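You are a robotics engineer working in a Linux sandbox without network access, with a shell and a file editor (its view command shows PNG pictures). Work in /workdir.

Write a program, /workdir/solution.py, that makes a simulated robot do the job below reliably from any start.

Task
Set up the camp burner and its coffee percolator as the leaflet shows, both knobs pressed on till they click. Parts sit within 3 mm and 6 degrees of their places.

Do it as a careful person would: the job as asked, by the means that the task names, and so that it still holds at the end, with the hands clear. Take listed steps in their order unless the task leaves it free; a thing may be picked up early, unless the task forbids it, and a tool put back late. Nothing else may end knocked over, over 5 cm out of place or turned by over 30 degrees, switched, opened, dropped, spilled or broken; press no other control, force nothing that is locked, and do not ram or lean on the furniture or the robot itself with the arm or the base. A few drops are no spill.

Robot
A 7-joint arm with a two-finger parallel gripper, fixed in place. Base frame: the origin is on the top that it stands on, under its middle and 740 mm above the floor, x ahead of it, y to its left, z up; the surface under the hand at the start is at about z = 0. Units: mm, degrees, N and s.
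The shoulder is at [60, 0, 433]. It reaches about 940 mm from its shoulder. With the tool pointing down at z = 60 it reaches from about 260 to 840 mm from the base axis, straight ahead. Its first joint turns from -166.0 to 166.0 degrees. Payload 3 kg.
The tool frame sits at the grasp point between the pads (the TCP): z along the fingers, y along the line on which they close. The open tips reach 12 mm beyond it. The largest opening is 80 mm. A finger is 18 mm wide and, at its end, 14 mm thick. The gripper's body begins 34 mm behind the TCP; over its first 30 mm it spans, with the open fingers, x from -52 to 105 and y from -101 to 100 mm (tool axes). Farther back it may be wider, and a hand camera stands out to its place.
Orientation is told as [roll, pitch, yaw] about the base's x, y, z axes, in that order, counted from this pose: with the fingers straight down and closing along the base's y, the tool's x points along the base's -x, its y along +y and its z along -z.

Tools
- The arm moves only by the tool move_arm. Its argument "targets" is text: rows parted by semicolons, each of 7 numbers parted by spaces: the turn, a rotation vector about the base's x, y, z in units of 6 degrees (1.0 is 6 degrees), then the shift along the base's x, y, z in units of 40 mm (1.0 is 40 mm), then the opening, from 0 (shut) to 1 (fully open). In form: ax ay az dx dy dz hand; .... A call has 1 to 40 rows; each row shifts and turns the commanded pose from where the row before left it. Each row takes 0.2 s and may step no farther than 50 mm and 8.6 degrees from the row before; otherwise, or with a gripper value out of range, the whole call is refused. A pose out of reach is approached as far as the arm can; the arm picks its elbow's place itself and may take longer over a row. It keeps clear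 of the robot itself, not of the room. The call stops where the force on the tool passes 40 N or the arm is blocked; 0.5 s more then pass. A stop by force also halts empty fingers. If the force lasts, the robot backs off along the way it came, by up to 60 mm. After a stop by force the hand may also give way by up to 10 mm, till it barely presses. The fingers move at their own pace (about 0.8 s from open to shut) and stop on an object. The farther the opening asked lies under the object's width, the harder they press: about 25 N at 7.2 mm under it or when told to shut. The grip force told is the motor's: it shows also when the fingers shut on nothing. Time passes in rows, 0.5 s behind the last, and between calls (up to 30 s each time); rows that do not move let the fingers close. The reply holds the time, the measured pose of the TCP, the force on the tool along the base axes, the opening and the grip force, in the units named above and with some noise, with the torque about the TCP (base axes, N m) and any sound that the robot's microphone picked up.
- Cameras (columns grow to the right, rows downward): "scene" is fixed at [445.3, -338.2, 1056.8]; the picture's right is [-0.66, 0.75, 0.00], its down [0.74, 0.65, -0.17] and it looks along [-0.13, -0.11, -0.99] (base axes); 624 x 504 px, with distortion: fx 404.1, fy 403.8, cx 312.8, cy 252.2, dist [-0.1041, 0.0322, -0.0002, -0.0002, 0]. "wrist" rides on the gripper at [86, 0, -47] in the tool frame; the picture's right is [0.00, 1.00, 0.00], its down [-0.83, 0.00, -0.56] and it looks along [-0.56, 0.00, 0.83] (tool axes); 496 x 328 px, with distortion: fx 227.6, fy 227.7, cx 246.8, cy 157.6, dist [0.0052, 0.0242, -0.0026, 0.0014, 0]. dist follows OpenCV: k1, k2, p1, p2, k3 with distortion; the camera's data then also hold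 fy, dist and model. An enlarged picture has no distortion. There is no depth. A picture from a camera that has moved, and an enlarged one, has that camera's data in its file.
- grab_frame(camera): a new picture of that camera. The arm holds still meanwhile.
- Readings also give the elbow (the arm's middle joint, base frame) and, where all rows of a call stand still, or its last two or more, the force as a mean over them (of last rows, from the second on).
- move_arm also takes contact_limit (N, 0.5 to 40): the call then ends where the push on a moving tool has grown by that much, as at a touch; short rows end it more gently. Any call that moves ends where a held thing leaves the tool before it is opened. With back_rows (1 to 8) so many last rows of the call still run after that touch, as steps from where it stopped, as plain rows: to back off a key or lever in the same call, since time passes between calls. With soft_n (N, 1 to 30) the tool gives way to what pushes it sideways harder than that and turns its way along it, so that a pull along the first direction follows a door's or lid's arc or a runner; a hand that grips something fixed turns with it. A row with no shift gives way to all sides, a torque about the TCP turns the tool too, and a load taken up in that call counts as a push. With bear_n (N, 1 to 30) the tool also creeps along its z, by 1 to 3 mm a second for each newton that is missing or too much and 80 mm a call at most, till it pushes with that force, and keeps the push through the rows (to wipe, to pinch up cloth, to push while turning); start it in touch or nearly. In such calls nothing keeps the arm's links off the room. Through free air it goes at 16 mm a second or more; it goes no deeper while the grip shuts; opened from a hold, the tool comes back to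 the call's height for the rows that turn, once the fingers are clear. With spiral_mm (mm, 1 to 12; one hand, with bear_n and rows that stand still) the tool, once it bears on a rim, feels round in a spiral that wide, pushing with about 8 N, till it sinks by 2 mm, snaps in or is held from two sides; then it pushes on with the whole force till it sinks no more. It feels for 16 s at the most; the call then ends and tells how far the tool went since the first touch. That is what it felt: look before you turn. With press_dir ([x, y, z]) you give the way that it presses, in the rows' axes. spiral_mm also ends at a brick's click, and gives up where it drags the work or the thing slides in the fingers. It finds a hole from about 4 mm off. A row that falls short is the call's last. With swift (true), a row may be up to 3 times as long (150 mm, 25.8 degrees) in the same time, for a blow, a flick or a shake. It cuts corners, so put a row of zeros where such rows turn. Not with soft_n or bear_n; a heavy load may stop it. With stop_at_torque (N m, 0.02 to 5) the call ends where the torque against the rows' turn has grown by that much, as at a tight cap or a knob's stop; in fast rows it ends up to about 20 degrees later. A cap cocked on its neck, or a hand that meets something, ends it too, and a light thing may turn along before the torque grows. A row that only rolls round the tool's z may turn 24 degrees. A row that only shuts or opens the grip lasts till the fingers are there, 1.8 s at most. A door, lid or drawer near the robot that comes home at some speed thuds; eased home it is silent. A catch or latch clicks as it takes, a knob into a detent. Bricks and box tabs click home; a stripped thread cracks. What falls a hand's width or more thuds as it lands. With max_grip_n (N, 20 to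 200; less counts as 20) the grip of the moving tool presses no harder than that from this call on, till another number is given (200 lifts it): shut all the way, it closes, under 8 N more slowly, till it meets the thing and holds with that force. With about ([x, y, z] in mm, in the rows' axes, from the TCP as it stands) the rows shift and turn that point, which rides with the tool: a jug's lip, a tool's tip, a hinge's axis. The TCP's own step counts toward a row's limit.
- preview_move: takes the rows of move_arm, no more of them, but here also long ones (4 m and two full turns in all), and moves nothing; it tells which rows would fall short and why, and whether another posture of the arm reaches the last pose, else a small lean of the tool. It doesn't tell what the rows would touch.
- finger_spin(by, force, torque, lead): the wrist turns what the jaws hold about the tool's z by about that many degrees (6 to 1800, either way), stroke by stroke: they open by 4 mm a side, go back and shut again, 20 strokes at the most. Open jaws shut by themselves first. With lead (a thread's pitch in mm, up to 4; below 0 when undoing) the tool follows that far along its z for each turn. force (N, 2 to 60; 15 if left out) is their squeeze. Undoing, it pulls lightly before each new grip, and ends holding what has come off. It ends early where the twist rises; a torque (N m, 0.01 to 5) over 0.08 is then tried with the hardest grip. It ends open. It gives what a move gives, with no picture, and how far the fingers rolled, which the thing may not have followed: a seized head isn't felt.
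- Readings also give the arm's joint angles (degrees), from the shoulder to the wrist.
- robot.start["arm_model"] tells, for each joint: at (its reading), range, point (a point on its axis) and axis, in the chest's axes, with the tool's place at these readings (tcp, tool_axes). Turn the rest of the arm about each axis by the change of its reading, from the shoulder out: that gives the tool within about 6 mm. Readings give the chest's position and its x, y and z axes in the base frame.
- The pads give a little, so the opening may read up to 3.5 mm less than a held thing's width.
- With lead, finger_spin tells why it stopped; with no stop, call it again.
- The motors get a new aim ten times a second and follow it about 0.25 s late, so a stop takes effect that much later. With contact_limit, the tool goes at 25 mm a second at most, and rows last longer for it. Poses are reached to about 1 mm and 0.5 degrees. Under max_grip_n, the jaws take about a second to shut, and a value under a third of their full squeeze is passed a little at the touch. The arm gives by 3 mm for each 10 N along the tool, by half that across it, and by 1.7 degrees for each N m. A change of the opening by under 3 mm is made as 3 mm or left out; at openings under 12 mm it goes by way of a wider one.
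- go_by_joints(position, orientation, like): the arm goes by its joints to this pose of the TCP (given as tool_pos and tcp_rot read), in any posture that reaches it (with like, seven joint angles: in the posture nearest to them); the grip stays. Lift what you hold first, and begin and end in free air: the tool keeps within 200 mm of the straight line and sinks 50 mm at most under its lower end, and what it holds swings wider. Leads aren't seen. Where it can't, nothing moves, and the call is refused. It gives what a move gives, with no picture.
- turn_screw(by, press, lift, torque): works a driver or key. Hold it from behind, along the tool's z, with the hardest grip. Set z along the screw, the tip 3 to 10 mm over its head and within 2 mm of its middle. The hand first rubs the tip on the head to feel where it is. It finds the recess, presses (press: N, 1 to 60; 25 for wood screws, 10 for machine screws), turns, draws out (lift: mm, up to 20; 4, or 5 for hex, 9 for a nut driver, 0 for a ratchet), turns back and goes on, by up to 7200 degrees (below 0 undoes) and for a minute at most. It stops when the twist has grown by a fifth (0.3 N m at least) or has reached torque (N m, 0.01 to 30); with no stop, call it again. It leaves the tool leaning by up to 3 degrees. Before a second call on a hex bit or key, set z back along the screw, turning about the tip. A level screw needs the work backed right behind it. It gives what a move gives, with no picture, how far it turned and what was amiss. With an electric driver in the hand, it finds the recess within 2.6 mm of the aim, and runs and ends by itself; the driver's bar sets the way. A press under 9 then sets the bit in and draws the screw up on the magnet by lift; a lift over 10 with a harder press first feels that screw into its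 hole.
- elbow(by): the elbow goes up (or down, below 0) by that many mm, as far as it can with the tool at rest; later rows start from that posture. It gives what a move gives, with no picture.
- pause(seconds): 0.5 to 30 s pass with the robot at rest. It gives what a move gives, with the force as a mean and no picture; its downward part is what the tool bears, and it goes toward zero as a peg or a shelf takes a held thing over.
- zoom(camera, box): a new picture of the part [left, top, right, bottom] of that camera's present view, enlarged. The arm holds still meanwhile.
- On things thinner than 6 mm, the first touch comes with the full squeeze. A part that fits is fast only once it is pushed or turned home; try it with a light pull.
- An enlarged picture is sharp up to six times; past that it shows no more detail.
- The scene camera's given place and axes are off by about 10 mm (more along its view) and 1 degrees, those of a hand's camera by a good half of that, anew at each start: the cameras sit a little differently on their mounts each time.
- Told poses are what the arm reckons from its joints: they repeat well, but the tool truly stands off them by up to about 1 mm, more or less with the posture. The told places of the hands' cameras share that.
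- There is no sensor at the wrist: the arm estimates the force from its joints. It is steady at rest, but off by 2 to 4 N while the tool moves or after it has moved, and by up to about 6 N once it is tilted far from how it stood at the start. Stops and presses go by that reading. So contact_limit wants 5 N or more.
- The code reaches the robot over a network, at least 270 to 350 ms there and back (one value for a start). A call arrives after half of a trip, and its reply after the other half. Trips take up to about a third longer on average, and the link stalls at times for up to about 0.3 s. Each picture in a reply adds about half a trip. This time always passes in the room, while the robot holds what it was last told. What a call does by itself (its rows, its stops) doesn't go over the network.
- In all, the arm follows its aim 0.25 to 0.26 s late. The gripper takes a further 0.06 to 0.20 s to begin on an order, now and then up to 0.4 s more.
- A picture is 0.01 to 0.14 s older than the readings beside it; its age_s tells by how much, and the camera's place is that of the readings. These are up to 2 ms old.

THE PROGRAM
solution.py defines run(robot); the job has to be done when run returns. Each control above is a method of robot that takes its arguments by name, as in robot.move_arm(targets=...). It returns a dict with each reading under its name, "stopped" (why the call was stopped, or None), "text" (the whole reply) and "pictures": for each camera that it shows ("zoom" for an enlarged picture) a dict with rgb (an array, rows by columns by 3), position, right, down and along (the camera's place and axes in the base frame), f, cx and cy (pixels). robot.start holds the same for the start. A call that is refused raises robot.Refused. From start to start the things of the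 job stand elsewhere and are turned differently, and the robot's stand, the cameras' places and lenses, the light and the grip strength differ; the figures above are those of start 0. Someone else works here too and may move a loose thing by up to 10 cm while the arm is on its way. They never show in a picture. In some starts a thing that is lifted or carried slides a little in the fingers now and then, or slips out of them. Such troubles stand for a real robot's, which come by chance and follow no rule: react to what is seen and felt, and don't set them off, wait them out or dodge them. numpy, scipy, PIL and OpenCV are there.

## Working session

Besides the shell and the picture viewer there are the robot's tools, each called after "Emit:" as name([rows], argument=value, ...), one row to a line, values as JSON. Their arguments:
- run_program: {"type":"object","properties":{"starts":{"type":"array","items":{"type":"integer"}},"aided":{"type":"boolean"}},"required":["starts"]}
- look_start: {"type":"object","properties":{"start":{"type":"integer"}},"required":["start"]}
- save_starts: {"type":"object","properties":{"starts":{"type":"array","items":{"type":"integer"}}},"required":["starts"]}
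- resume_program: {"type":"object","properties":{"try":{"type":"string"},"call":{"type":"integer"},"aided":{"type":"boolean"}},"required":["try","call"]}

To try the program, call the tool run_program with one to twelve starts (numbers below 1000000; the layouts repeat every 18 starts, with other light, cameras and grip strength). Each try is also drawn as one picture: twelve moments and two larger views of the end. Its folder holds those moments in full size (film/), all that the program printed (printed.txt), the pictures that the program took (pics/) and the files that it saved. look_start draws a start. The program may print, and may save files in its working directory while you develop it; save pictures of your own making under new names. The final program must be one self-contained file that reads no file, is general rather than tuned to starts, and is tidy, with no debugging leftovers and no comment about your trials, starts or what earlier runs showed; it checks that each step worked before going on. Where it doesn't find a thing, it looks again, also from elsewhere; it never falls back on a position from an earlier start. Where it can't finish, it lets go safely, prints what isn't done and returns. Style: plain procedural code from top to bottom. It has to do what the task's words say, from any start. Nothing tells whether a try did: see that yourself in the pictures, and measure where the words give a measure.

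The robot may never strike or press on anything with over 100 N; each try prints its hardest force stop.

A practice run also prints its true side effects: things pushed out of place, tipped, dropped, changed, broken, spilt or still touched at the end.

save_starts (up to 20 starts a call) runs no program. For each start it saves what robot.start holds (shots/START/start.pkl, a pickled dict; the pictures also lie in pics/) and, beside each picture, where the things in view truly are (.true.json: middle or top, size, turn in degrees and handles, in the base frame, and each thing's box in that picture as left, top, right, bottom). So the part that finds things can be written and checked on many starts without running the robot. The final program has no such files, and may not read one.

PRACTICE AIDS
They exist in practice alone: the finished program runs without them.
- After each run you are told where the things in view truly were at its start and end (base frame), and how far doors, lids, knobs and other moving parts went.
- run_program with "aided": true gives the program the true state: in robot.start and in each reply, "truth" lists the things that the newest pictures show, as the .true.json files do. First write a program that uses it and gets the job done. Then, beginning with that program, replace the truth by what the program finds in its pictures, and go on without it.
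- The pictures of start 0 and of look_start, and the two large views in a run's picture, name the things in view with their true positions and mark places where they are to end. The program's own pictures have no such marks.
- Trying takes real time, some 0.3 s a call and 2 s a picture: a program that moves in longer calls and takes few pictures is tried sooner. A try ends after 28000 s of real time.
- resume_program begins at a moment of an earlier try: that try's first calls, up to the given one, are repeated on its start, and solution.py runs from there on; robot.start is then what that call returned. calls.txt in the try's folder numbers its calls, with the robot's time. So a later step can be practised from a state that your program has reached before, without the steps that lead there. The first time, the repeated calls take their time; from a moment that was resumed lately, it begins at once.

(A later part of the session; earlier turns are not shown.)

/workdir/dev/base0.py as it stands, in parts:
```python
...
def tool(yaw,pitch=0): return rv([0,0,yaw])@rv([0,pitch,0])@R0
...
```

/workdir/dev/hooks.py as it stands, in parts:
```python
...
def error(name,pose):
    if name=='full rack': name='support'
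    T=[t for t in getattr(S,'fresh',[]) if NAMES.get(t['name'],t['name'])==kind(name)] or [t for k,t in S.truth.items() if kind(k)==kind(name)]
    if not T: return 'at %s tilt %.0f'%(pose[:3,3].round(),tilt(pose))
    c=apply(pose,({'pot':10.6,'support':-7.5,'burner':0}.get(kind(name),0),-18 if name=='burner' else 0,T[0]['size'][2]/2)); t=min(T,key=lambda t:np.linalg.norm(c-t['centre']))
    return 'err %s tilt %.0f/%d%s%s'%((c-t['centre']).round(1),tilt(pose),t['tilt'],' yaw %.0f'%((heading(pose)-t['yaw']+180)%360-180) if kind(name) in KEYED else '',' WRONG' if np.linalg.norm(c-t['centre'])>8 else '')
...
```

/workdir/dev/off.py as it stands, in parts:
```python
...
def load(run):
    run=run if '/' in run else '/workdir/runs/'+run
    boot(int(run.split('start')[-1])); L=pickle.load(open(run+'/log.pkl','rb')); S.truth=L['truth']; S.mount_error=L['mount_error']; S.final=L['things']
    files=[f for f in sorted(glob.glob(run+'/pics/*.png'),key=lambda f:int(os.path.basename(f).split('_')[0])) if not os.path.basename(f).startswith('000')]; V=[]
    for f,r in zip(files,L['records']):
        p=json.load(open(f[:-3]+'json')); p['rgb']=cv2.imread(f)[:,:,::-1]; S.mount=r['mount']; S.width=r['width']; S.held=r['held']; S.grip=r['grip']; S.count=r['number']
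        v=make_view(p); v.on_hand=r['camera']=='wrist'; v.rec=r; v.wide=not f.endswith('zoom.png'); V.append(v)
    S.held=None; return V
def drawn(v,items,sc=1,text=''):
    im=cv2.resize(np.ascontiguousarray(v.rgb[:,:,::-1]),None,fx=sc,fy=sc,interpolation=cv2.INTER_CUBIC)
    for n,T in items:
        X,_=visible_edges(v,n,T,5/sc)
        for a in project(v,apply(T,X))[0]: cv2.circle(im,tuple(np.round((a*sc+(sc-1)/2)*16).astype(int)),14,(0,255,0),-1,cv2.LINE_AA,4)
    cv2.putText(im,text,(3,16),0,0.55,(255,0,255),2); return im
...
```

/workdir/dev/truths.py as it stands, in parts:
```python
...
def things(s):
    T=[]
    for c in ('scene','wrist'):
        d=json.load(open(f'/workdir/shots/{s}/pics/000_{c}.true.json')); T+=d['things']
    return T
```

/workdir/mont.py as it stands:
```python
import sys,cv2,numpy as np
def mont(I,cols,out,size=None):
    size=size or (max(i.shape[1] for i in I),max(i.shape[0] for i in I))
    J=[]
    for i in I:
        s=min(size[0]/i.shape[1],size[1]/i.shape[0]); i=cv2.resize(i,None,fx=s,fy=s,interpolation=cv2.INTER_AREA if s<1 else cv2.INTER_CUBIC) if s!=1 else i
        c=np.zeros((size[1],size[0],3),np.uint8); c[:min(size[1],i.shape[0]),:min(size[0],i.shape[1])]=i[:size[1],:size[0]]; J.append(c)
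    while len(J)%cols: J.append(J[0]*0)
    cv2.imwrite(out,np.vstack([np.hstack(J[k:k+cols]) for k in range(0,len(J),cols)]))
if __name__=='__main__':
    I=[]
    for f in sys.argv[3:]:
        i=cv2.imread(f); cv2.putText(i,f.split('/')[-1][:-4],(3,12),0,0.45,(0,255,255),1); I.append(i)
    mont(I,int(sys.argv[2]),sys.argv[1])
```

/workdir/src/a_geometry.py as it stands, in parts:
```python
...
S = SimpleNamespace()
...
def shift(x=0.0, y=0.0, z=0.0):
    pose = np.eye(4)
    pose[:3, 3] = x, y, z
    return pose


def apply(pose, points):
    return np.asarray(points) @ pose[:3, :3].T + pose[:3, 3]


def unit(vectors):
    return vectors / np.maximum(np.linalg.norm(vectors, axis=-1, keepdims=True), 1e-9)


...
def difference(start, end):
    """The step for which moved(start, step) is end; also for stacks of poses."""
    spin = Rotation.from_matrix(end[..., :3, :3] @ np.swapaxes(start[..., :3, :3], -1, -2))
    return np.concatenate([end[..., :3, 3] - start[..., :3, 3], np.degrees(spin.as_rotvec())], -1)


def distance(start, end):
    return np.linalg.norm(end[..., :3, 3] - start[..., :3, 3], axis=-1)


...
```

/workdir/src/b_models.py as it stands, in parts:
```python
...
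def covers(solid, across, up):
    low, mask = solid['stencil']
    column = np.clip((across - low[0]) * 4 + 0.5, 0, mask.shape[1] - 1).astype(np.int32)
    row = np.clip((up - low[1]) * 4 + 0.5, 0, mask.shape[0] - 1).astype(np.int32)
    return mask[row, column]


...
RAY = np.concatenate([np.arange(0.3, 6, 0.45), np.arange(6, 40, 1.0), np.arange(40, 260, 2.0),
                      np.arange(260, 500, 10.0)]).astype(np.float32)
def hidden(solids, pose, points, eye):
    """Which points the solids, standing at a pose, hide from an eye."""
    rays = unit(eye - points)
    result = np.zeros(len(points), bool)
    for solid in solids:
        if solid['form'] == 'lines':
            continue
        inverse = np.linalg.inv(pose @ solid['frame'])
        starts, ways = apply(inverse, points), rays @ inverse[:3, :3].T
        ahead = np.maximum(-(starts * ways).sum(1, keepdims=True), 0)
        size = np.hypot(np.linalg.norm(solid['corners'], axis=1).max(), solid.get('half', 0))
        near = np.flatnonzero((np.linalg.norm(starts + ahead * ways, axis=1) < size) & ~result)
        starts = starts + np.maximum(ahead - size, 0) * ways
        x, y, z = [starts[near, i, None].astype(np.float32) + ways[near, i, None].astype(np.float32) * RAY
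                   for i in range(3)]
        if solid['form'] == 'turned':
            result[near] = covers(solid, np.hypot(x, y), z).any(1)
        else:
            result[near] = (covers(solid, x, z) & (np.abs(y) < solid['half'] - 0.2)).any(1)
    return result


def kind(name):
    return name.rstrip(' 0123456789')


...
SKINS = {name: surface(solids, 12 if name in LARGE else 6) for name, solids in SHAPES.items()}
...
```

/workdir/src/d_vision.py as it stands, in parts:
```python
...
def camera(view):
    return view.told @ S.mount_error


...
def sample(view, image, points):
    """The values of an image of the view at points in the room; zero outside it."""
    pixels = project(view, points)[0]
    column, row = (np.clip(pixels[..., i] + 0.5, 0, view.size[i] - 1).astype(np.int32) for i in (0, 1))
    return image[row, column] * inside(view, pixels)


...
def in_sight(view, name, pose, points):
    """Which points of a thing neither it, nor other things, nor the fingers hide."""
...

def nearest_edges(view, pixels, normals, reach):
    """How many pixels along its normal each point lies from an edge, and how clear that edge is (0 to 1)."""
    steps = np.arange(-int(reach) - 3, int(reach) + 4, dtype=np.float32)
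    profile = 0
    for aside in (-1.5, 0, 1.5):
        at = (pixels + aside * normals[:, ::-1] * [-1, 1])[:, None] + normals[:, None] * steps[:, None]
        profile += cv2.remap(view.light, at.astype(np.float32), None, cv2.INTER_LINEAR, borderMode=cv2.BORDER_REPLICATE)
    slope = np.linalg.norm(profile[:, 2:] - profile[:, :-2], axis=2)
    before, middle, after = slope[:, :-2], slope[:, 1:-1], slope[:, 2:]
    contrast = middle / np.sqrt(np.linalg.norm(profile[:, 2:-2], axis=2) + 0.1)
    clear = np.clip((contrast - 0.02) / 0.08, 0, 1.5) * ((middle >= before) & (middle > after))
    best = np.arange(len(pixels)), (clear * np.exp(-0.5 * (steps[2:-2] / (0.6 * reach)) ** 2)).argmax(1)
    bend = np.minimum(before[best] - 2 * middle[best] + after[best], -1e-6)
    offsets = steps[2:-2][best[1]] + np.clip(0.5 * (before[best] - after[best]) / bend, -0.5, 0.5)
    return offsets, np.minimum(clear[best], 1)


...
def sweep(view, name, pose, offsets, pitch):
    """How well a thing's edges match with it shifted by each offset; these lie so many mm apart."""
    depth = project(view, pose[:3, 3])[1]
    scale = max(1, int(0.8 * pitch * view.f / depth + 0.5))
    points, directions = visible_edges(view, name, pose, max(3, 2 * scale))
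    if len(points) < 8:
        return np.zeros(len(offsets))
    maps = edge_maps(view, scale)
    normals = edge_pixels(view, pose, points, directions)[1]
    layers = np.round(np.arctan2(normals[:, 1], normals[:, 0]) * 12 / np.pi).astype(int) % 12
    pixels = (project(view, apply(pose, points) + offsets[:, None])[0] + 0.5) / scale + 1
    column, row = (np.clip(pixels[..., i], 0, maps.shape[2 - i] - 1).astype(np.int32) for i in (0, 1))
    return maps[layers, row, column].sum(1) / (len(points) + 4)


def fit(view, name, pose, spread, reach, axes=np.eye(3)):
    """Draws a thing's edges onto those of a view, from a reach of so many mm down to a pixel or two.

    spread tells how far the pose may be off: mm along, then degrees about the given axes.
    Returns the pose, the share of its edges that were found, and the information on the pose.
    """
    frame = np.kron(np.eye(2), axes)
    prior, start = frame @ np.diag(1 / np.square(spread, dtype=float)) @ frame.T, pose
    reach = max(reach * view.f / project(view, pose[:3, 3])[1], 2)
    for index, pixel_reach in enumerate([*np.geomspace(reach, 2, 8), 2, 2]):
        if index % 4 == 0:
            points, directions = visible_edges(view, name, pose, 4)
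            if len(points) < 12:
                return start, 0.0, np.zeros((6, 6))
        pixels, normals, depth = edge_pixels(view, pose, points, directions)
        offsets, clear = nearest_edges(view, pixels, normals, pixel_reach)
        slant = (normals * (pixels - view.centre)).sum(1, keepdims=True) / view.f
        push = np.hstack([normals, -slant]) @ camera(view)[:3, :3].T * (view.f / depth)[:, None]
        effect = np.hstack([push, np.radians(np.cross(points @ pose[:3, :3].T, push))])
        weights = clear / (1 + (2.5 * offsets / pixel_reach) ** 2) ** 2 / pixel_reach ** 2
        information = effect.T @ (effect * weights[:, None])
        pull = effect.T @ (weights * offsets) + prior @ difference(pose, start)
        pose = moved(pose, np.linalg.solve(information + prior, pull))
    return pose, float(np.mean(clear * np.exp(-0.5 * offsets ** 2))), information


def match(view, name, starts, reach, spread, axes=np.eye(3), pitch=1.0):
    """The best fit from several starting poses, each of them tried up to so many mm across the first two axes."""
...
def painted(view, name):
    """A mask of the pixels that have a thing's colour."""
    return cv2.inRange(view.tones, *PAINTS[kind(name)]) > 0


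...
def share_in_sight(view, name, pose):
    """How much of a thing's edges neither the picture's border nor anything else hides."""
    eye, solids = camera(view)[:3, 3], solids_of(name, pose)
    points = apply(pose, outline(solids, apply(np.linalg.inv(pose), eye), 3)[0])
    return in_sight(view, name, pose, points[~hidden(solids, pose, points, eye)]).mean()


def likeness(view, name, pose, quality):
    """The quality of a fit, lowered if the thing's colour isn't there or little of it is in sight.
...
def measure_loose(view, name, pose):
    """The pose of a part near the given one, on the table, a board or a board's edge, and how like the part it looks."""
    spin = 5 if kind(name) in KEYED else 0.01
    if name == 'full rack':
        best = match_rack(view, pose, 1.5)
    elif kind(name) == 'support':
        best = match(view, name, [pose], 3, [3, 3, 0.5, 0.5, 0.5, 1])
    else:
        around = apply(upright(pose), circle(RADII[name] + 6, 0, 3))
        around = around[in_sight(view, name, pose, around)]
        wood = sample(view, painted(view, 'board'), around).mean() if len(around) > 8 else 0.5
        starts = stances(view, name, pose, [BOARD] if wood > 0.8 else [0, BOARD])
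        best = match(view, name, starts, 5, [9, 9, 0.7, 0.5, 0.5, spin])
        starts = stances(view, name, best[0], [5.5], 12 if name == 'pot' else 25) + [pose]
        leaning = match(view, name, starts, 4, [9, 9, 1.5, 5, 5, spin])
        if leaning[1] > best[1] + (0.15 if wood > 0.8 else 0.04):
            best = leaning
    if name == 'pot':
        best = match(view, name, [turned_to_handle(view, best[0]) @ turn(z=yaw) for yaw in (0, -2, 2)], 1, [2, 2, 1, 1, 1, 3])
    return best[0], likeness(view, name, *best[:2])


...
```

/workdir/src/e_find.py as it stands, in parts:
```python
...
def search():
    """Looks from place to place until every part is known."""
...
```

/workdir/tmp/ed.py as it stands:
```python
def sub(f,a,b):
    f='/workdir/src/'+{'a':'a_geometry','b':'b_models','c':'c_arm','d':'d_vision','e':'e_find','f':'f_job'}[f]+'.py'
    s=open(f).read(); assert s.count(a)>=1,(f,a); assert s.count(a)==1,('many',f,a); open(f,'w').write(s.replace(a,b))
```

```bash
cd /workdir && cat > tmp/k3.py <<'E'
exec(open('/workdir/dev/off.py').read())
I=[]
for run in ['019_start40','019_start41','019_start42','019_start43']:
    V=load(run); last=None; n=0
    for v in V:
        r=v.rec
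        if r['held'] and kind(r['held'])=='support':
            if last!=(r['held'],tuple(r['tool'][:3,3])):
                S.things=r['things']; S.held=r['held']; S.mount_error=r['mount_error']; last=(r['held'],tuple(r['tool'][:3,3]))
                if n<3: I.append(drawn(v,[(r['held'],v.tool@r['grip'])],1,run[-2:]+' p%d'%v.number)); n+=1
mont(I,4,'tmp/m.png',(400,265))
E
python3 tmp/k3.py
```

```text
(no output)
```

View /workdir/tmp/m.png

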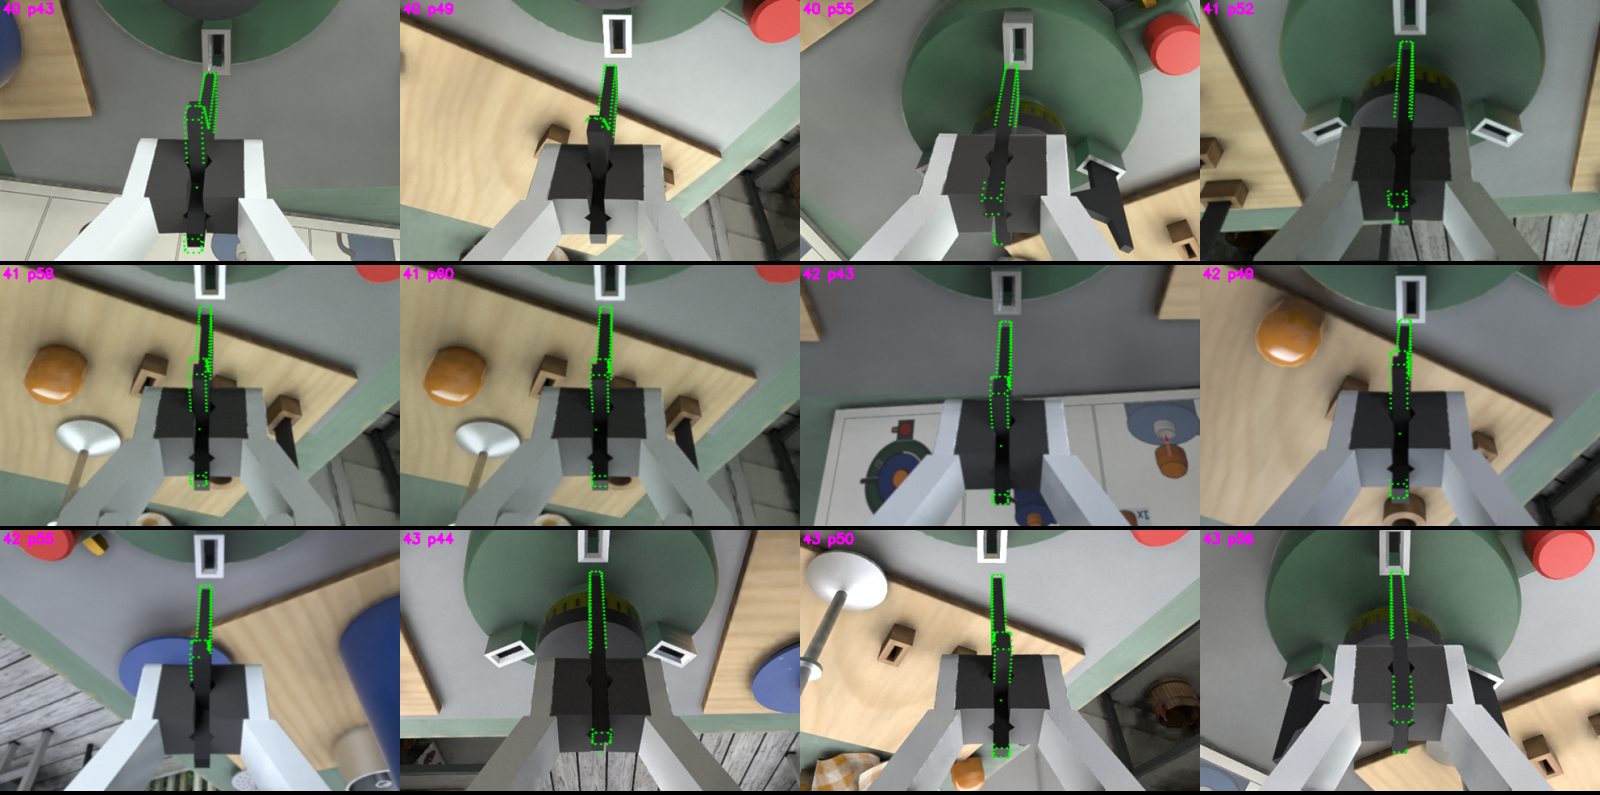

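```bash
cd /workdir && cat > tmp/k4.py <<'E'
exec(open('/workdir/dev/off.py').read())
I=[]
for run,n,name in [('019_start41',83,'basket'),('019_start41',89,'basket'),('019_start40',79,'spreader plate'),('019_start40',100,'lid'),('019_start43',42,'support 1'),('019_start43',90,'lid knob')]:
    V=load(run); v=[v for v in V if v.number==n][0]; r=v.rec; S.things=dict(r['things']); S.mount_error=r['mount_error']
    p,s=measure_loose(v,name,S.things[name]); q=fit(v,name,p,[1]*6,1)[1]
    skin=SKINS[kind(name)]; skin=skin[in_sight(v,name,p,apply(p,skin))]
    print(name,'like %.2f q %.2f share %.2f colour %.2f'%(s,q,share_in_sight(v,name,p),sample(v,painted(v,name),apply(p,skin*[.9,.9,1])).mean()))
    I.append(drawn(v,[(name,p)],1,run[-2:]+' p%d'%n))
mont(I,3,'tmp/m.png')
E
python3 tmp/k4.py
```

```text
basket like 0.32 q 0.90 share 0.23 colour 1.00
basket like 0.00 q 0.00 share 0.00 colour nan
spreader plate like 0.45 q 0.86 share 0.34 colour 1.00
lid like 0.59 q 0.76 share 0.51 colour 0.94
support 1 like 0.64 q 0.63 share 1.00 colour 0.88
lid knob like 0.65 q 0.65 share 1.00 colour 0.96/workdir/tmp/k4.py:7: RuntimeWarning: Mean of empty slice.
  print(name,'like %.2f q %.2f share %.2f colour %.2f'%(s,q,share_in_sight(v,name,p),sample(v,painted(v,name),apply(p,skin*[.9,.9,1])).mean()))
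numpy/_core/_methods.py:144: RuntimeWarning: invalid value encountered in scalar divide
  ret = ret.dtype.type(ret / rcount)
```

View /workdir/tmp/m.png

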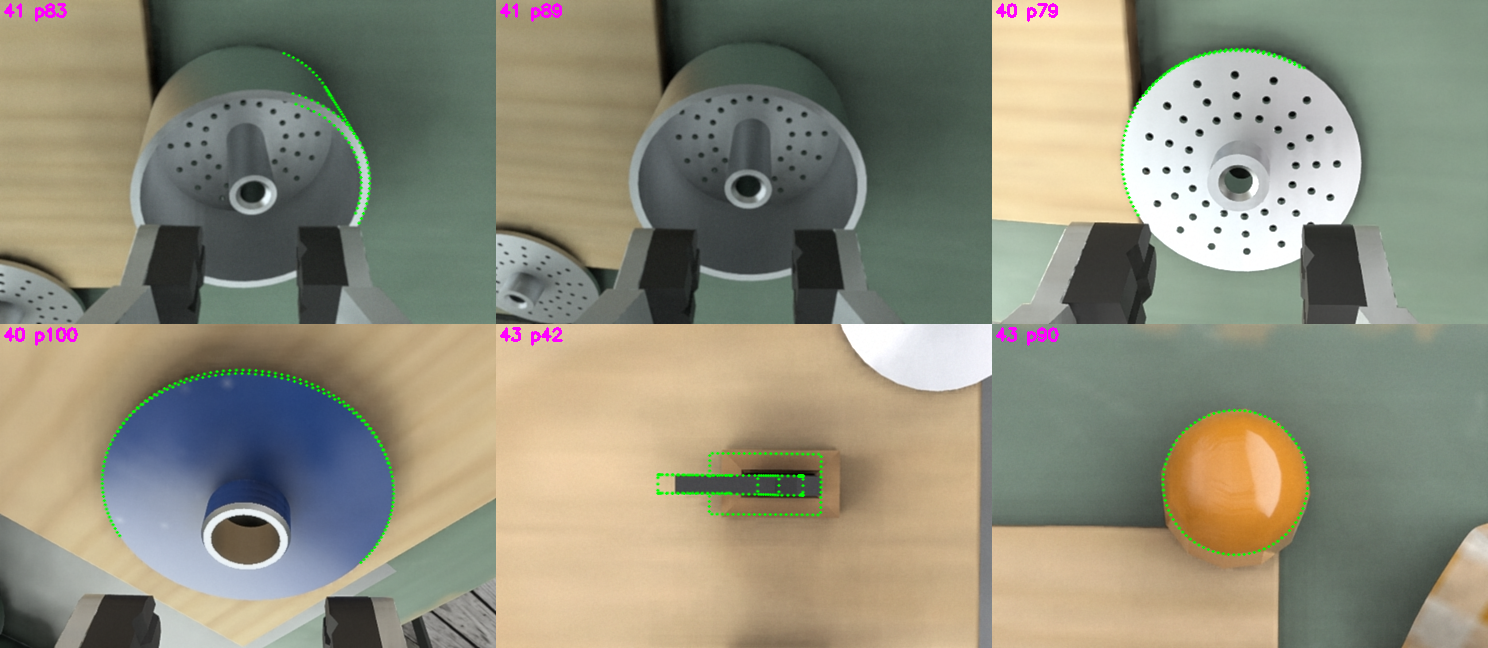

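```bash
cd /workdir && cat > tmp/k5.py <<'E'
exec(open('/workdir/dev/off.py').read())
import re,collections
R=collections.defaultdict(list)
for run in sys.argv[2:]:
    V={v.number:v for v in load(run)}
    for l in open(f'runs/{run}/log.txt'):
        m=re.search(r' p(\d+) look (\D+?(?: \d)?) (\d\.\d\d) ',l)
        if not m or not re.search(sys.argv[1],m[2]): continue
        v=V[int(m[1])]; name=m[2]; r=v.rec; S.things=dict(r['things']); S.mount_error=r['mount_error']; S.fresh=r['truth']
        p,s=measure_loose(v,name,S.things[name]); e=error(name,p); 
        if 'err' not in e: continue
        d=np.array([float(x) for x in re.findall(r'-?\d+\.\d*',e.split(']')[0])]); near=camera(v)[2,3]<p[2,3]+260
        R[kind(name),near].append((s,np.hypot(*d[:2]),abs(d[2])))
        if np.abs(d).max()>2.4 or s<.5: print(run[-2:],m[1],name,'near' if near else 'far','%.2f'%s,e)
for k,a in sorted(R.items()): a=np.array(a); print(k,len(a),'like min %.2f med %.2f  xy med %.1f max %.1f z max %.1f'%(a[:,0].min(),np.median(a[:,0]),np.median(a[:,1]),a[:,1].max(),a[:,2].max()))
E
python3 - <<'E'
exec(open('/workdir/tmp/ed.py').read())
sub('b',"""    rays = unit(eye - points)
""","""    rays, lengths = unit(eye - points), np.linalg.norm(eye - points, axis=1, keepdims=True)
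""")
sub('b',"""        starts = starts + np.maximum(ahead - size, 0) * ways
""","""        skipped = np.maximum(ahead - size, 0)
        starts, before_eye = starts + skipped * ways, RAY < (lengths - skipped)[near]
""")
sub('b',"covers(solid, np.hypot(x, y), z).any(1)","(covers(solid, np.hypot(x, y), z) & before_eye).any(1)")
sub('b',"(np.abs(y) < solid['half'] - 0.2)).any(1)","(np.abs(y) < solid['half'] - 0.2) & before_eye).any(1)")
sub('d','''def nearest_edges(''','''def balance(normals):
    """Weights for edge points, with which a few edges across a thing count beside many along it."""
    doubled = (normals[:, 0] + 1j * normals[:, 1]) ** 2
    weights = 1 / (1.15 + (doubled * doubled.mean().conjugate()).real)
    return weights / weights.mean()


def nearest_edges(''')
sub('d',"    return maps[layers, row, column].sum(1) / (len(points) + 4)","    return maps[layers, row, column] @ balance(normals) / (len(points) + 4)")
sub('d',"float(np.mean(clear * np.exp(-0.5 * offsets ** 2)))","float(np.mean(balance(normals) * clear * np.exp(-0.5 * offsets ** 2)))")
sub('d',"best = match(view, name, [pose], 3, [3, 3, 0.5, 0.5, 0.5, 1])","best = match(view, name, [pose], 5, [3, 3, 0.5, 0.5, 0.5, 1])")
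E
(python3 tmp/k5.py . 019_start40 019_start41 > tmp/o0.txt 2>&1 &  python3 tmp/k5.py . 019_start42 019_start43 > tmp/o1.txt 2>&1; wait); cat tmp/o0.txt tmp/o1.txt
```

```text
40 41 support 1 far 0.44 err [0.1 0.2 0.1] tilt 0/0 yaw 0
40 53 support 3 far 0.71 err [-0.7  2.6  0.1] tilt 0/0 yaw 0
41 64 support 3 far 0.35 err [-0.7 -3.9 -0.1] tilt 0/0 yaw 0
41 87 basket far 0.92 err [-0.1  3.5  0.3] tilt 6/7
('basket', np.False_) 7 like min 0.87 med 0.92  xy med 1.9 max 3.5 z max 1.9
('basket', np.True_) 8 like min 0.88 med 0.90  xy med 0.5 max 1.2 z max 0.3
('burner cap', np.False_) 2 like min 0.94 med 0.97  xy med 0.5 max 0.8 z max 0.2
('burner cap', np.True_) 2 like min 0.83 med 0.91  xy med 0.7 max 0.9 z max 0.5
('burner head', np.False_) 2 like min 0.88 med 0.88  xy med 0.8 max 1.1 z max 0.2
('burner head', np.True_) 2 like min 0.85 med 0.85  xy med 0.8 max 0.8 z max 0.3
('gas knob', np.False_) 2 like min 0.92 med 0.96  xy med 1.0 max 1.4 z max 0.5
('gas knob', np.True_) 2 like min 0.81 med 0.83  xy med 1.1 max 1.2 z max 0.2
('lid', np.False_) 1 like min 0.85 med 0.85  xy med 1.4 max 1.4 z max 0.2
('lid', np.True_) 1 like min 0.86 med 0.86  xy med 1.2 max 1.2 z max 0.2
('lid knob', np.False_) 1 like min 0.75 med 0.75  xy med 1.6 max 1.6 z max 0.2
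('lid knob', np.True_) 1 like min 0.63 med 0.63  xy med 1.7 max 1.7 z max 0.7
('pot', np.False_) 4 like min 0.91 med 0.93  xy med 0.8 max 0.9 z max 0.2
('pot', np.True_) 3 like min 0.65 med 0.65  xy med 0.7 max 1.2 z max 0.5
('pump stem', np.False_) 2 like min 0.79 med 0.86  xy med 1.3 max 1.5 z max 0.6
('pump stem', np.True_) 2 like min 0.82 med 0.84  xy med 1.4 max 1.9 z max 0.3
('spreader plate', np.False_) 4 like min 0.90 med 0.91  xy med 0.7 max 0.9 z max 0.4
('spreader plate', np.True_) 4 like min 0.89 med 0.90  xy med 0.8 max 1.1 z max 0.1
('support', np.False_) 7 like min 0.35 med 0.53  xy med 1.8 max 4.0 z max 0.1
('support', np.True_) 6 like min 0.52 med 0.55  xy med 1.1 max 2.2 z max 0.3
42 47 support 2 far 0.41 err [-3.3 -0.1  0.1] tilt 0/0 yaw 0
43 48 support 2 far 0.49 err [ 2.2 -3.7  0.1] tilt 0/0 yaw -0
43 54 support 3 far 0.49 err [ 2.2 -3.6  0.1] tilt 0/0 yaw -0
43 90 lid knob far 0.65 err [-0.3 -1.6 -5.1] tilt 0/18
('basket', np.False_) 1 like min 1.00 med 1.00  xy med 1.2 max 1.2 z max 0.2
('basket', np.True_) 1 like min 0.87 med 0.87  xy med 1.1 max 1.1 z max 0.0
('burner cap', np.False_) 2 like min 0.98 med 0.99  xy med 1.1 max 1.9 z max 0.4
('burner cap', np.True_) 2 like min 0.95 med 0.97  xy med 1.2 max 1.9 z max 1.0
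('burner head', np.False_) 2 like min 0.86 med 0.87  xy med 0.9 max 1.5 z max 1.2
('burner head', np.True_) 2 like min 0.86 med 0.87  xy med 0.8 max 1.0 z max 0.1
('gas knob', np.False_) 2 like min 0.92 med 0.92  xy med 0.9 max 1.3 z max 1.0
('gas knob', np.True_) 2 like min 0.84 med 0.86  xy med 0.9 max 1.4 z max 0.2
('lid', np.False_) 1 like min 0.85 med 0.85  xy med 1.6 max 1.6 z max 0.1
('lid', np.True_) 1 like min 0.88 med 0.88  xy med 1.6 max 1.6 z max 0.2
('lid knob', np.False_) 1 like min 0.65 med 0.65  xy med 1.6 max 1.6 z max 5.1
('lid knob', np.True_) 5 like min 0.69 med 0.71  xy med 1.4 max 1.9 z max 0.8
('pot', np.False_) 5 like min 0.92 med 0.92  xy med 0.8 max 1.3 z max 0.3
('pot', np.True_) 5 like min 0.64 med 0.67  xy med 0.9 max 1.3 z max 1.1
('pump stem', np.False_) 1 like min 0.93 med 0.93  xy med 1.8 max 1.8 z max 0.2
('pump stem', np.True_) 1 like min 0.87 med 0.87  xy med 1.6 max 1.6 z max 0.0
('spreader plate', np.False_) 1 like min 0.89 med 0.89  xy med 0.6 max 0.6 z max 0.7
('spreader plate', np.True_) 1 like min 0.77 med 0.77  xy med 0.6 max 0.6 z max 0.3
('support', np.False_) 6 like min 0.41 med 0.51  xy med 2.4 max 4.3 z max 0.1
('support', np.True_) 6 like min 0.55 med 0.61  xy med 1.1 max 1.5 z max 0.3
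```

```bash
cd /workdir && grep -h "seen full rack" runs/019*/log.txt | cut -c18-120; python3 - <<'E'
exec(open('/workdir/tmp/ed.py').read())
sub('d',"        best = match(view, name, [pose], 5, [3, 3, 0.5, 0.5, 0.5, 1])","""        best, shifted = (match(view, name, [pose], reach, [2, 2, 0.5, 0.5, 0.5, 1]) for reach in (1, 9))
        if shifted[1] > best[1] + 0.2:
            best = shifted""")
E
(python3 tmp/k5.py support 019_start40 019_start41 > tmp/o0.txt 2>&1 &  python3 tmp/k5.py support 019_start42 019_start43 > tmp/o1.txt 2>&1; wait); cat tmp/o0.txt tmp/o1.txt;  ./lg 019_start41 335 375 all | cut -c1-150
```

```text
17   seen full rack 0.75 err [0.2 1.2 0.1] tilt 0/0 yaw 0
18   seen full rack 0.72 err [-0.8  0.3 -0. ] tilt 0/0 yaw -0
16   seen full rack 0.62 err [ 0.6 -0.   0. ] tilt 0/0 yaw -0
17   seen full rack 0.71 err [ 0.1 -1.6  0.1] tilt 0/0 yaw -0
40 41 support 1 far 0.44 err [0.1 0.2 0.1] tilt 0/0 yaw 0
40 47 support 2 far 0.46 err [0.3 0.8 0.1] tilt 0/0 yaw -0
40 53 support 3 far 0.71 err [-0.7  2.6  0.1] tilt 0/0 yaw 0
41 51 support 1 near 0.45 err [ 0.4 -3.   0.1] tilt 0/0 yaw -1
41 65 support 3 near 0.37 err [-0.2 -3.   0. ] tilt 0/0 yaw -0
('support', np.False_) 7 like min 0.44 med 0.54  xy med 1.1 max 2.7 z max 0.1
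('support', np.True_) 6 like min 0.37 med 0.53  xy med 1.7 max 3.0 z max 0.3
42 42 support 1 near 0.43 err [-2.6  0.1  0.1] tilt 0/0 yaw -0
42 47 support 2 far 0.47 err [ 0.8 -0.2  0.1] tilt 0/0 yaw 0
42 48 support 2 near 0.42 err [-1.7  0.3  0.1] tilt 0/0 yaw 0
43 43 support 1 near 0.39 err [ 1.3 -2.4  0.1] tilt 0/0 yaw 0
43 48 support 2 far 0.47 err [ 1.2 -2.7  0.1] tilt 0/0 yaw -0
43 49 support 2 near 0.47 err [ 0.5 -2.4  0.2] tilt 0/0 yaw -0
43 55 support 3 near 0.40 err [ 2.  -3.4  0.1] tilt 0/0 yaw -1
('support', np.False_) 6 like min 0.47 med 0.55  xy med 0.9 max 3.0 z max 0.1
('support', np.True_) 6 like min 0.39 med 0.43  xy med 2.5 max 3.9 z max 0.2
335 c152 p57 look support 2 .60 err [-.9 -.7 .1] tilt 0/0 yaw -0
341 c155 p57 down [.2 -.4 .2 -.1 0 .1]
343 c156 p57 shut 4.0
345 c157 p57 lifted 4.0
345 c157 p57 travel [216. -530. 124.] 29
352 c159 p58 in hand support 2 q .57 .59 [-.1 .7 0 .1 .1 .2] [-19.1 .3 6.3 .8 -15.3 1.] err [-.7 1.5 -.1] tilt 0/1 yaw -0
352 c160 p59 target burner q .96 [.4 .1 0 0 0 0]
358 c163 p59 entry [.3 -.7 -.1 -.1 .2 0]
359 c164 p59 < move_arm [215.6, -529.8, 89.3] [-1.0, -.3, -.7] 4.0 row 4: touch
359 c164 p59 sunk [-.2 .4 9.6 .1 .1 -.1] [-1. -.3 -.7] 4.0 False
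362 c165 p59 travel [216. -530. 124.] 3
364 c167 p60 in hand support 2 q .55 .64 [-.1 0 0 0 0 .1] [-5.7 -.2 .8 0 -2.4 -.3] err [.3 1.9 -.5] tilt 0/0 yaw -0
364 c168 p61 target burner q .97 [0 .2 -.1 0 0 0]
370 c171 p61 entry [-.3 0 -.4 0 .1 -.2]
372 c172 p61 < move_arm [215.6, -530.1, 79.3] [.1, 1.5, .7] 4.0 row 5: touch
372 c172 p61 sunk [-.2 -.1 -.1 .1 0 -.2] [.1 1.5 .7] 4.0 False
```

```bash
cd /workdir && python3 - <<'E'
exec(open('/workdir/tmp/ed.py').read())
sub('d',"""        best, shifted = (match(view, name, [pose], reach, [2, 2, 0.5, 0.5, 0.5, 1]) for reach in (1, 9))
""","""        near = distance(camera(view), pose) < 220
        best, shifted = (match(view, name, [pose], reach, [2, 2, 0.5, 0.5, 0.5, 1]) for reach in (5 if near else 1, 9))
""")
E
cat > tmp/k6.py <<'E'
exec(open('/workdir/dev/off.py').read())
import re,collections
R=collections.defaultdict(list)
for run in sys.argv[1:]:
    V={v.number:v for v in load(run)}
    for l in open(f'runs/{run}/log.txt'):
        m=re.search(r' p(\d+) check (\D+?(?: \d)?) q ',l)
        if not m: continue
        v=V[int(m[1])]; name=m[2]; r=v.rec; S.things=dict(r['things']); S.mount_error=r['mount_error']; S.fresh=r['truth']
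        pose=S.things[name]
        p,q,_=match(v,name,[pose],3 if kind(name)!='support' else 1,[1,1,.5,.5,.5,1]); 
        alt=[match(v,name,[shift(z=6)@pose],0,[.3,.3,.3,.3,.3,.3])[1]]
        print(run[-2:],name[:10].ljust(10),'q %.2f like %.2f raised %.2f'%(q,likeness(v,name,p,q),alt[0]),difference(pose,p).round(1),error(name,p)[:28])
E
(python3 tmp/k6.py 019_start40 019_start41 > tmp/o0.txt 2>&1 &  python3 tmp/k6.py 019_start42 019_start43 > tmp/o1.txt 2>&1; wait); cat tmp/o0.txt tmp/o1.txt | sort -k2,3 -s | sed 's/  */ /g'
```

```text
40 basket q 0.90 like 0.90 raised 0.26 [ 2.2 -0.9 0.2 -0.2 -0. 0. ] err [0.3 0.6 0.2] tilt 0/0
43 basket q 0.89 like 0.89 raised 0.42 [ 1. -0.6 -0.1 -0.2 -0.1 0. ] err [ 0.3 -1.1 0.1] tilt 0/
40 burner cap q 0.88 like 0.88 raised 0.23 [-0.4 0.1 0.2 0.1 0.1 0. ] err [-0.2 0.6 0.5] tilt 0/
41 burner cap q 0.80 like 0.80 raised 0.18 [-0.3 -0.6 -0.3 0.1 0. -0. ] err [-0.1 0.1 0.1] tilt 0/
42 burner cap q 0.84 like 0.84 raised 0.30 [ 0.1 -0.1 0.2 -0.1 -0.1 0. ] err [ 0.6 -0.2 0.3] tilt 0/
43 burner cap q 0.90 like 0.90 raised 0.18 [ 0.5 -0.1 0.2 -0.1 -0.1 0. ] err [ 0.2 -1.2 0.2] tilt 0/
40 burner hea q 0.87 like 0.87 raised 0.22 [ 0.3 -0.7 -0.1 -0. 0.1 0. ] err [-0. 0.7 0.1] tilt 0/
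41 burner hea q 0.85 like 0.85 raised 0.16 [ 0. 0.2 -0.6 0. 0.1 -0. ] err [-0.1 0.2 -0.1] tilt 0/
42 burner hea q 0.86 like 0.86 raised 0.14 [-0.3 -0.2 -0.4 -0. 0. 0. ] err [ 0.7 -0.3 -0.1] tilt 0/
43 burner hea q 0.86 like 0.86 raised 0.23 [-0. -0.4 0. -0.2 -0. 0. ] err [-0.3 -1.3 0.2] tilt 0/
40 gas knob q 0.85 like 0.85 raised 0.18 [ 0.1 0.1 -0.2 -0. 0.2 -0. ] err [-0.2 1.5 0.1] tilt 0/
41 gas knob q 0.84 like 0.84 raised 0.17 [-0.1 -0.2 -0.3 0.1 0.3 -0. ] err [0.3 0.4 0.1] tilt 0/0
42 gas knob q 0.86 like 0.86 raised 0.16 [ 0.3 0.2 -0.2 0.2 0. -0. ] err [ 1. -0.7 -0. ] tilt 0/
43 gas knob q 0.88 like 0.88 raised 0.17 [-0. 0.2 -0.2 -0.2 0.1 -0. ] err [ 0.4 -1. 0.2] tilt 0/
40 lid q 0.86 like 0.86 raised 0.28 [ 0.8 -0. -0. -0. -0.1 0. ] err [-0.2 0.5 -0. ] tilt 0/
43 lid q 0.83 like 0.83 raised 0.13 [-0.8 1. -0.1 -0.1 -0.1 0. ] err [-0.3 -0.8 0.1] tilt 0/
40 lid knob q 0.58 like 0.58 raised 0.13 [-0.3 -0.7 0.3 -0. -0.1 0. ] err [0.3 0.8 0.4] tilt 0/0
43 lid knob q 0.57 like 0.57 raised 0.25 [ 2.1 -1.1 0.4 0.1 -0.1 -0. ] err [ 0.7 -0.8 0.4] tilt 0/
40 pot q 0.79 like 0.79 raised 0.49 [-0. -0.3 -0.1 -0.1 0.3 -0.1] err [0.9 0.3 0.1] tilt 0/0 y
41 pot q 0.78 like 0.78 raised 0.46 [ 0.3 -0.8 -0.1 0.1 -0.1 0.1] err [ 0. -1. 0.1] tilt 0/
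43 pot q 0.72 like 0.72 raised 0.37 [ 0.5 -0.5 -0.2 0.1 0. 1. ] err [-0.3 -1.4 0.1] tilt 0/
40 pump stem q 0.77 like 0.51 raised 0.35 [-0.3 0.6 -0. -0. 0.1 0. ] err [-0.4 0.9 0.1] tilt 0/
41 pump stem q 0.76 like 0.47 raised 0.29 [-1. 0.4 -0.1 0. 0.2 0. ] err [-0. 0. 0.] tilt 0/0
43 pump stem q 0.79 like 0.46 raised 0.39 [-0.2 -0.3 -0.1 -0.1 0.1 0. ] err [ 0.2 -1.2 0.1] tilt 0/
40 spreader p q 0.84 like 0.84 raised 0.28 [-0.1 -0.3 -0.6 -0. 0.1 0. ] err [ 0.2 1.4 -0.5] tilt 0/
43 spreader p q 0.79 like 0.79 raised 0.14 [-0. 0.1 -0.2 -0. 0. -0. ] err [ 0.2 -0.6 -0.1] tilt 0/
40 support 1 q 0.78 like 0.78 raised 0.23 [ 0.2 0.7 0. -0. 0.1 -0. ] err [0.2 0.8 0.2] tilt 0/0 y
41 support 1 q 0.60 like 0.60 raised 0.43 [ 0.7 -0.2 -0. -0.2 -0. 0. ] err [-0. 0.5 0.4] tilt 0/
42 support 1 q 0.71 like 0.71 raised 0.52 [-0.4 0.7 0. 0.1 -0. -0.2] err [-0.8 0.1 0.2] tilt 0/
43 support 1 q 0.66 like 0.66 raised 0.34 [-0.2 0.2 0.1 -0. -0.1 -0. ] err [ 0. -1.4 0.2] tilt 0/
40 support 2 q 0.83 like 0.83 raised 0.29 [-0.2 0.5 0.1 -0.1 0. -0. ] err [-0.3 1.6 0.3] tilt 0/
41 support 2 q 0.85 like 0.85 raised 0.49 [-0.4 -0.8 -0.1 -0.1 0.1 0.1] err [0.2 0.5 0.1] tilt 0/0 y
42 support 2 q 0.27 like 0.13 raised 0.09 [ 1.5 -1.3 -0. -0.3 -0.1 0. ] err [-14.5 -11.4 -9.7] tilt
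43 support 2 q 0.85 like 0.85 raised 0.46 [-0.6 0.2 0.1 -0. 0.1 -0.2] err [ 0.1 -1.5 0.5] tilt 0/
40 support 3 q 0.77 like 0.77 raised 0.40 [-0.2 -0.3 0.1 0. 0.1 0. ] err [-0.2 0.7 0.4] tilt 0/
41 support 3 q 0.67 like 0.67 raised 0.38 [-0.2 0.1 0.1 -0. -0.1 0.2] err [ 0.3 -0.1 0.3] tilt 0/
42 support 3 q 0.85 like 0.85 raised 0.43 [-0.2 0.1 -0.1 -0.1 0.1 0. ] err [0.5 0.2 0.3] tilt 0/0 y
43 support 3 q 0.81 like 0.81 raised 0.46 [ 0.2 0.7 0.1 -0. 0.1 0.4] err [ 0.3 -1.2 0.3] tilt 0/
```

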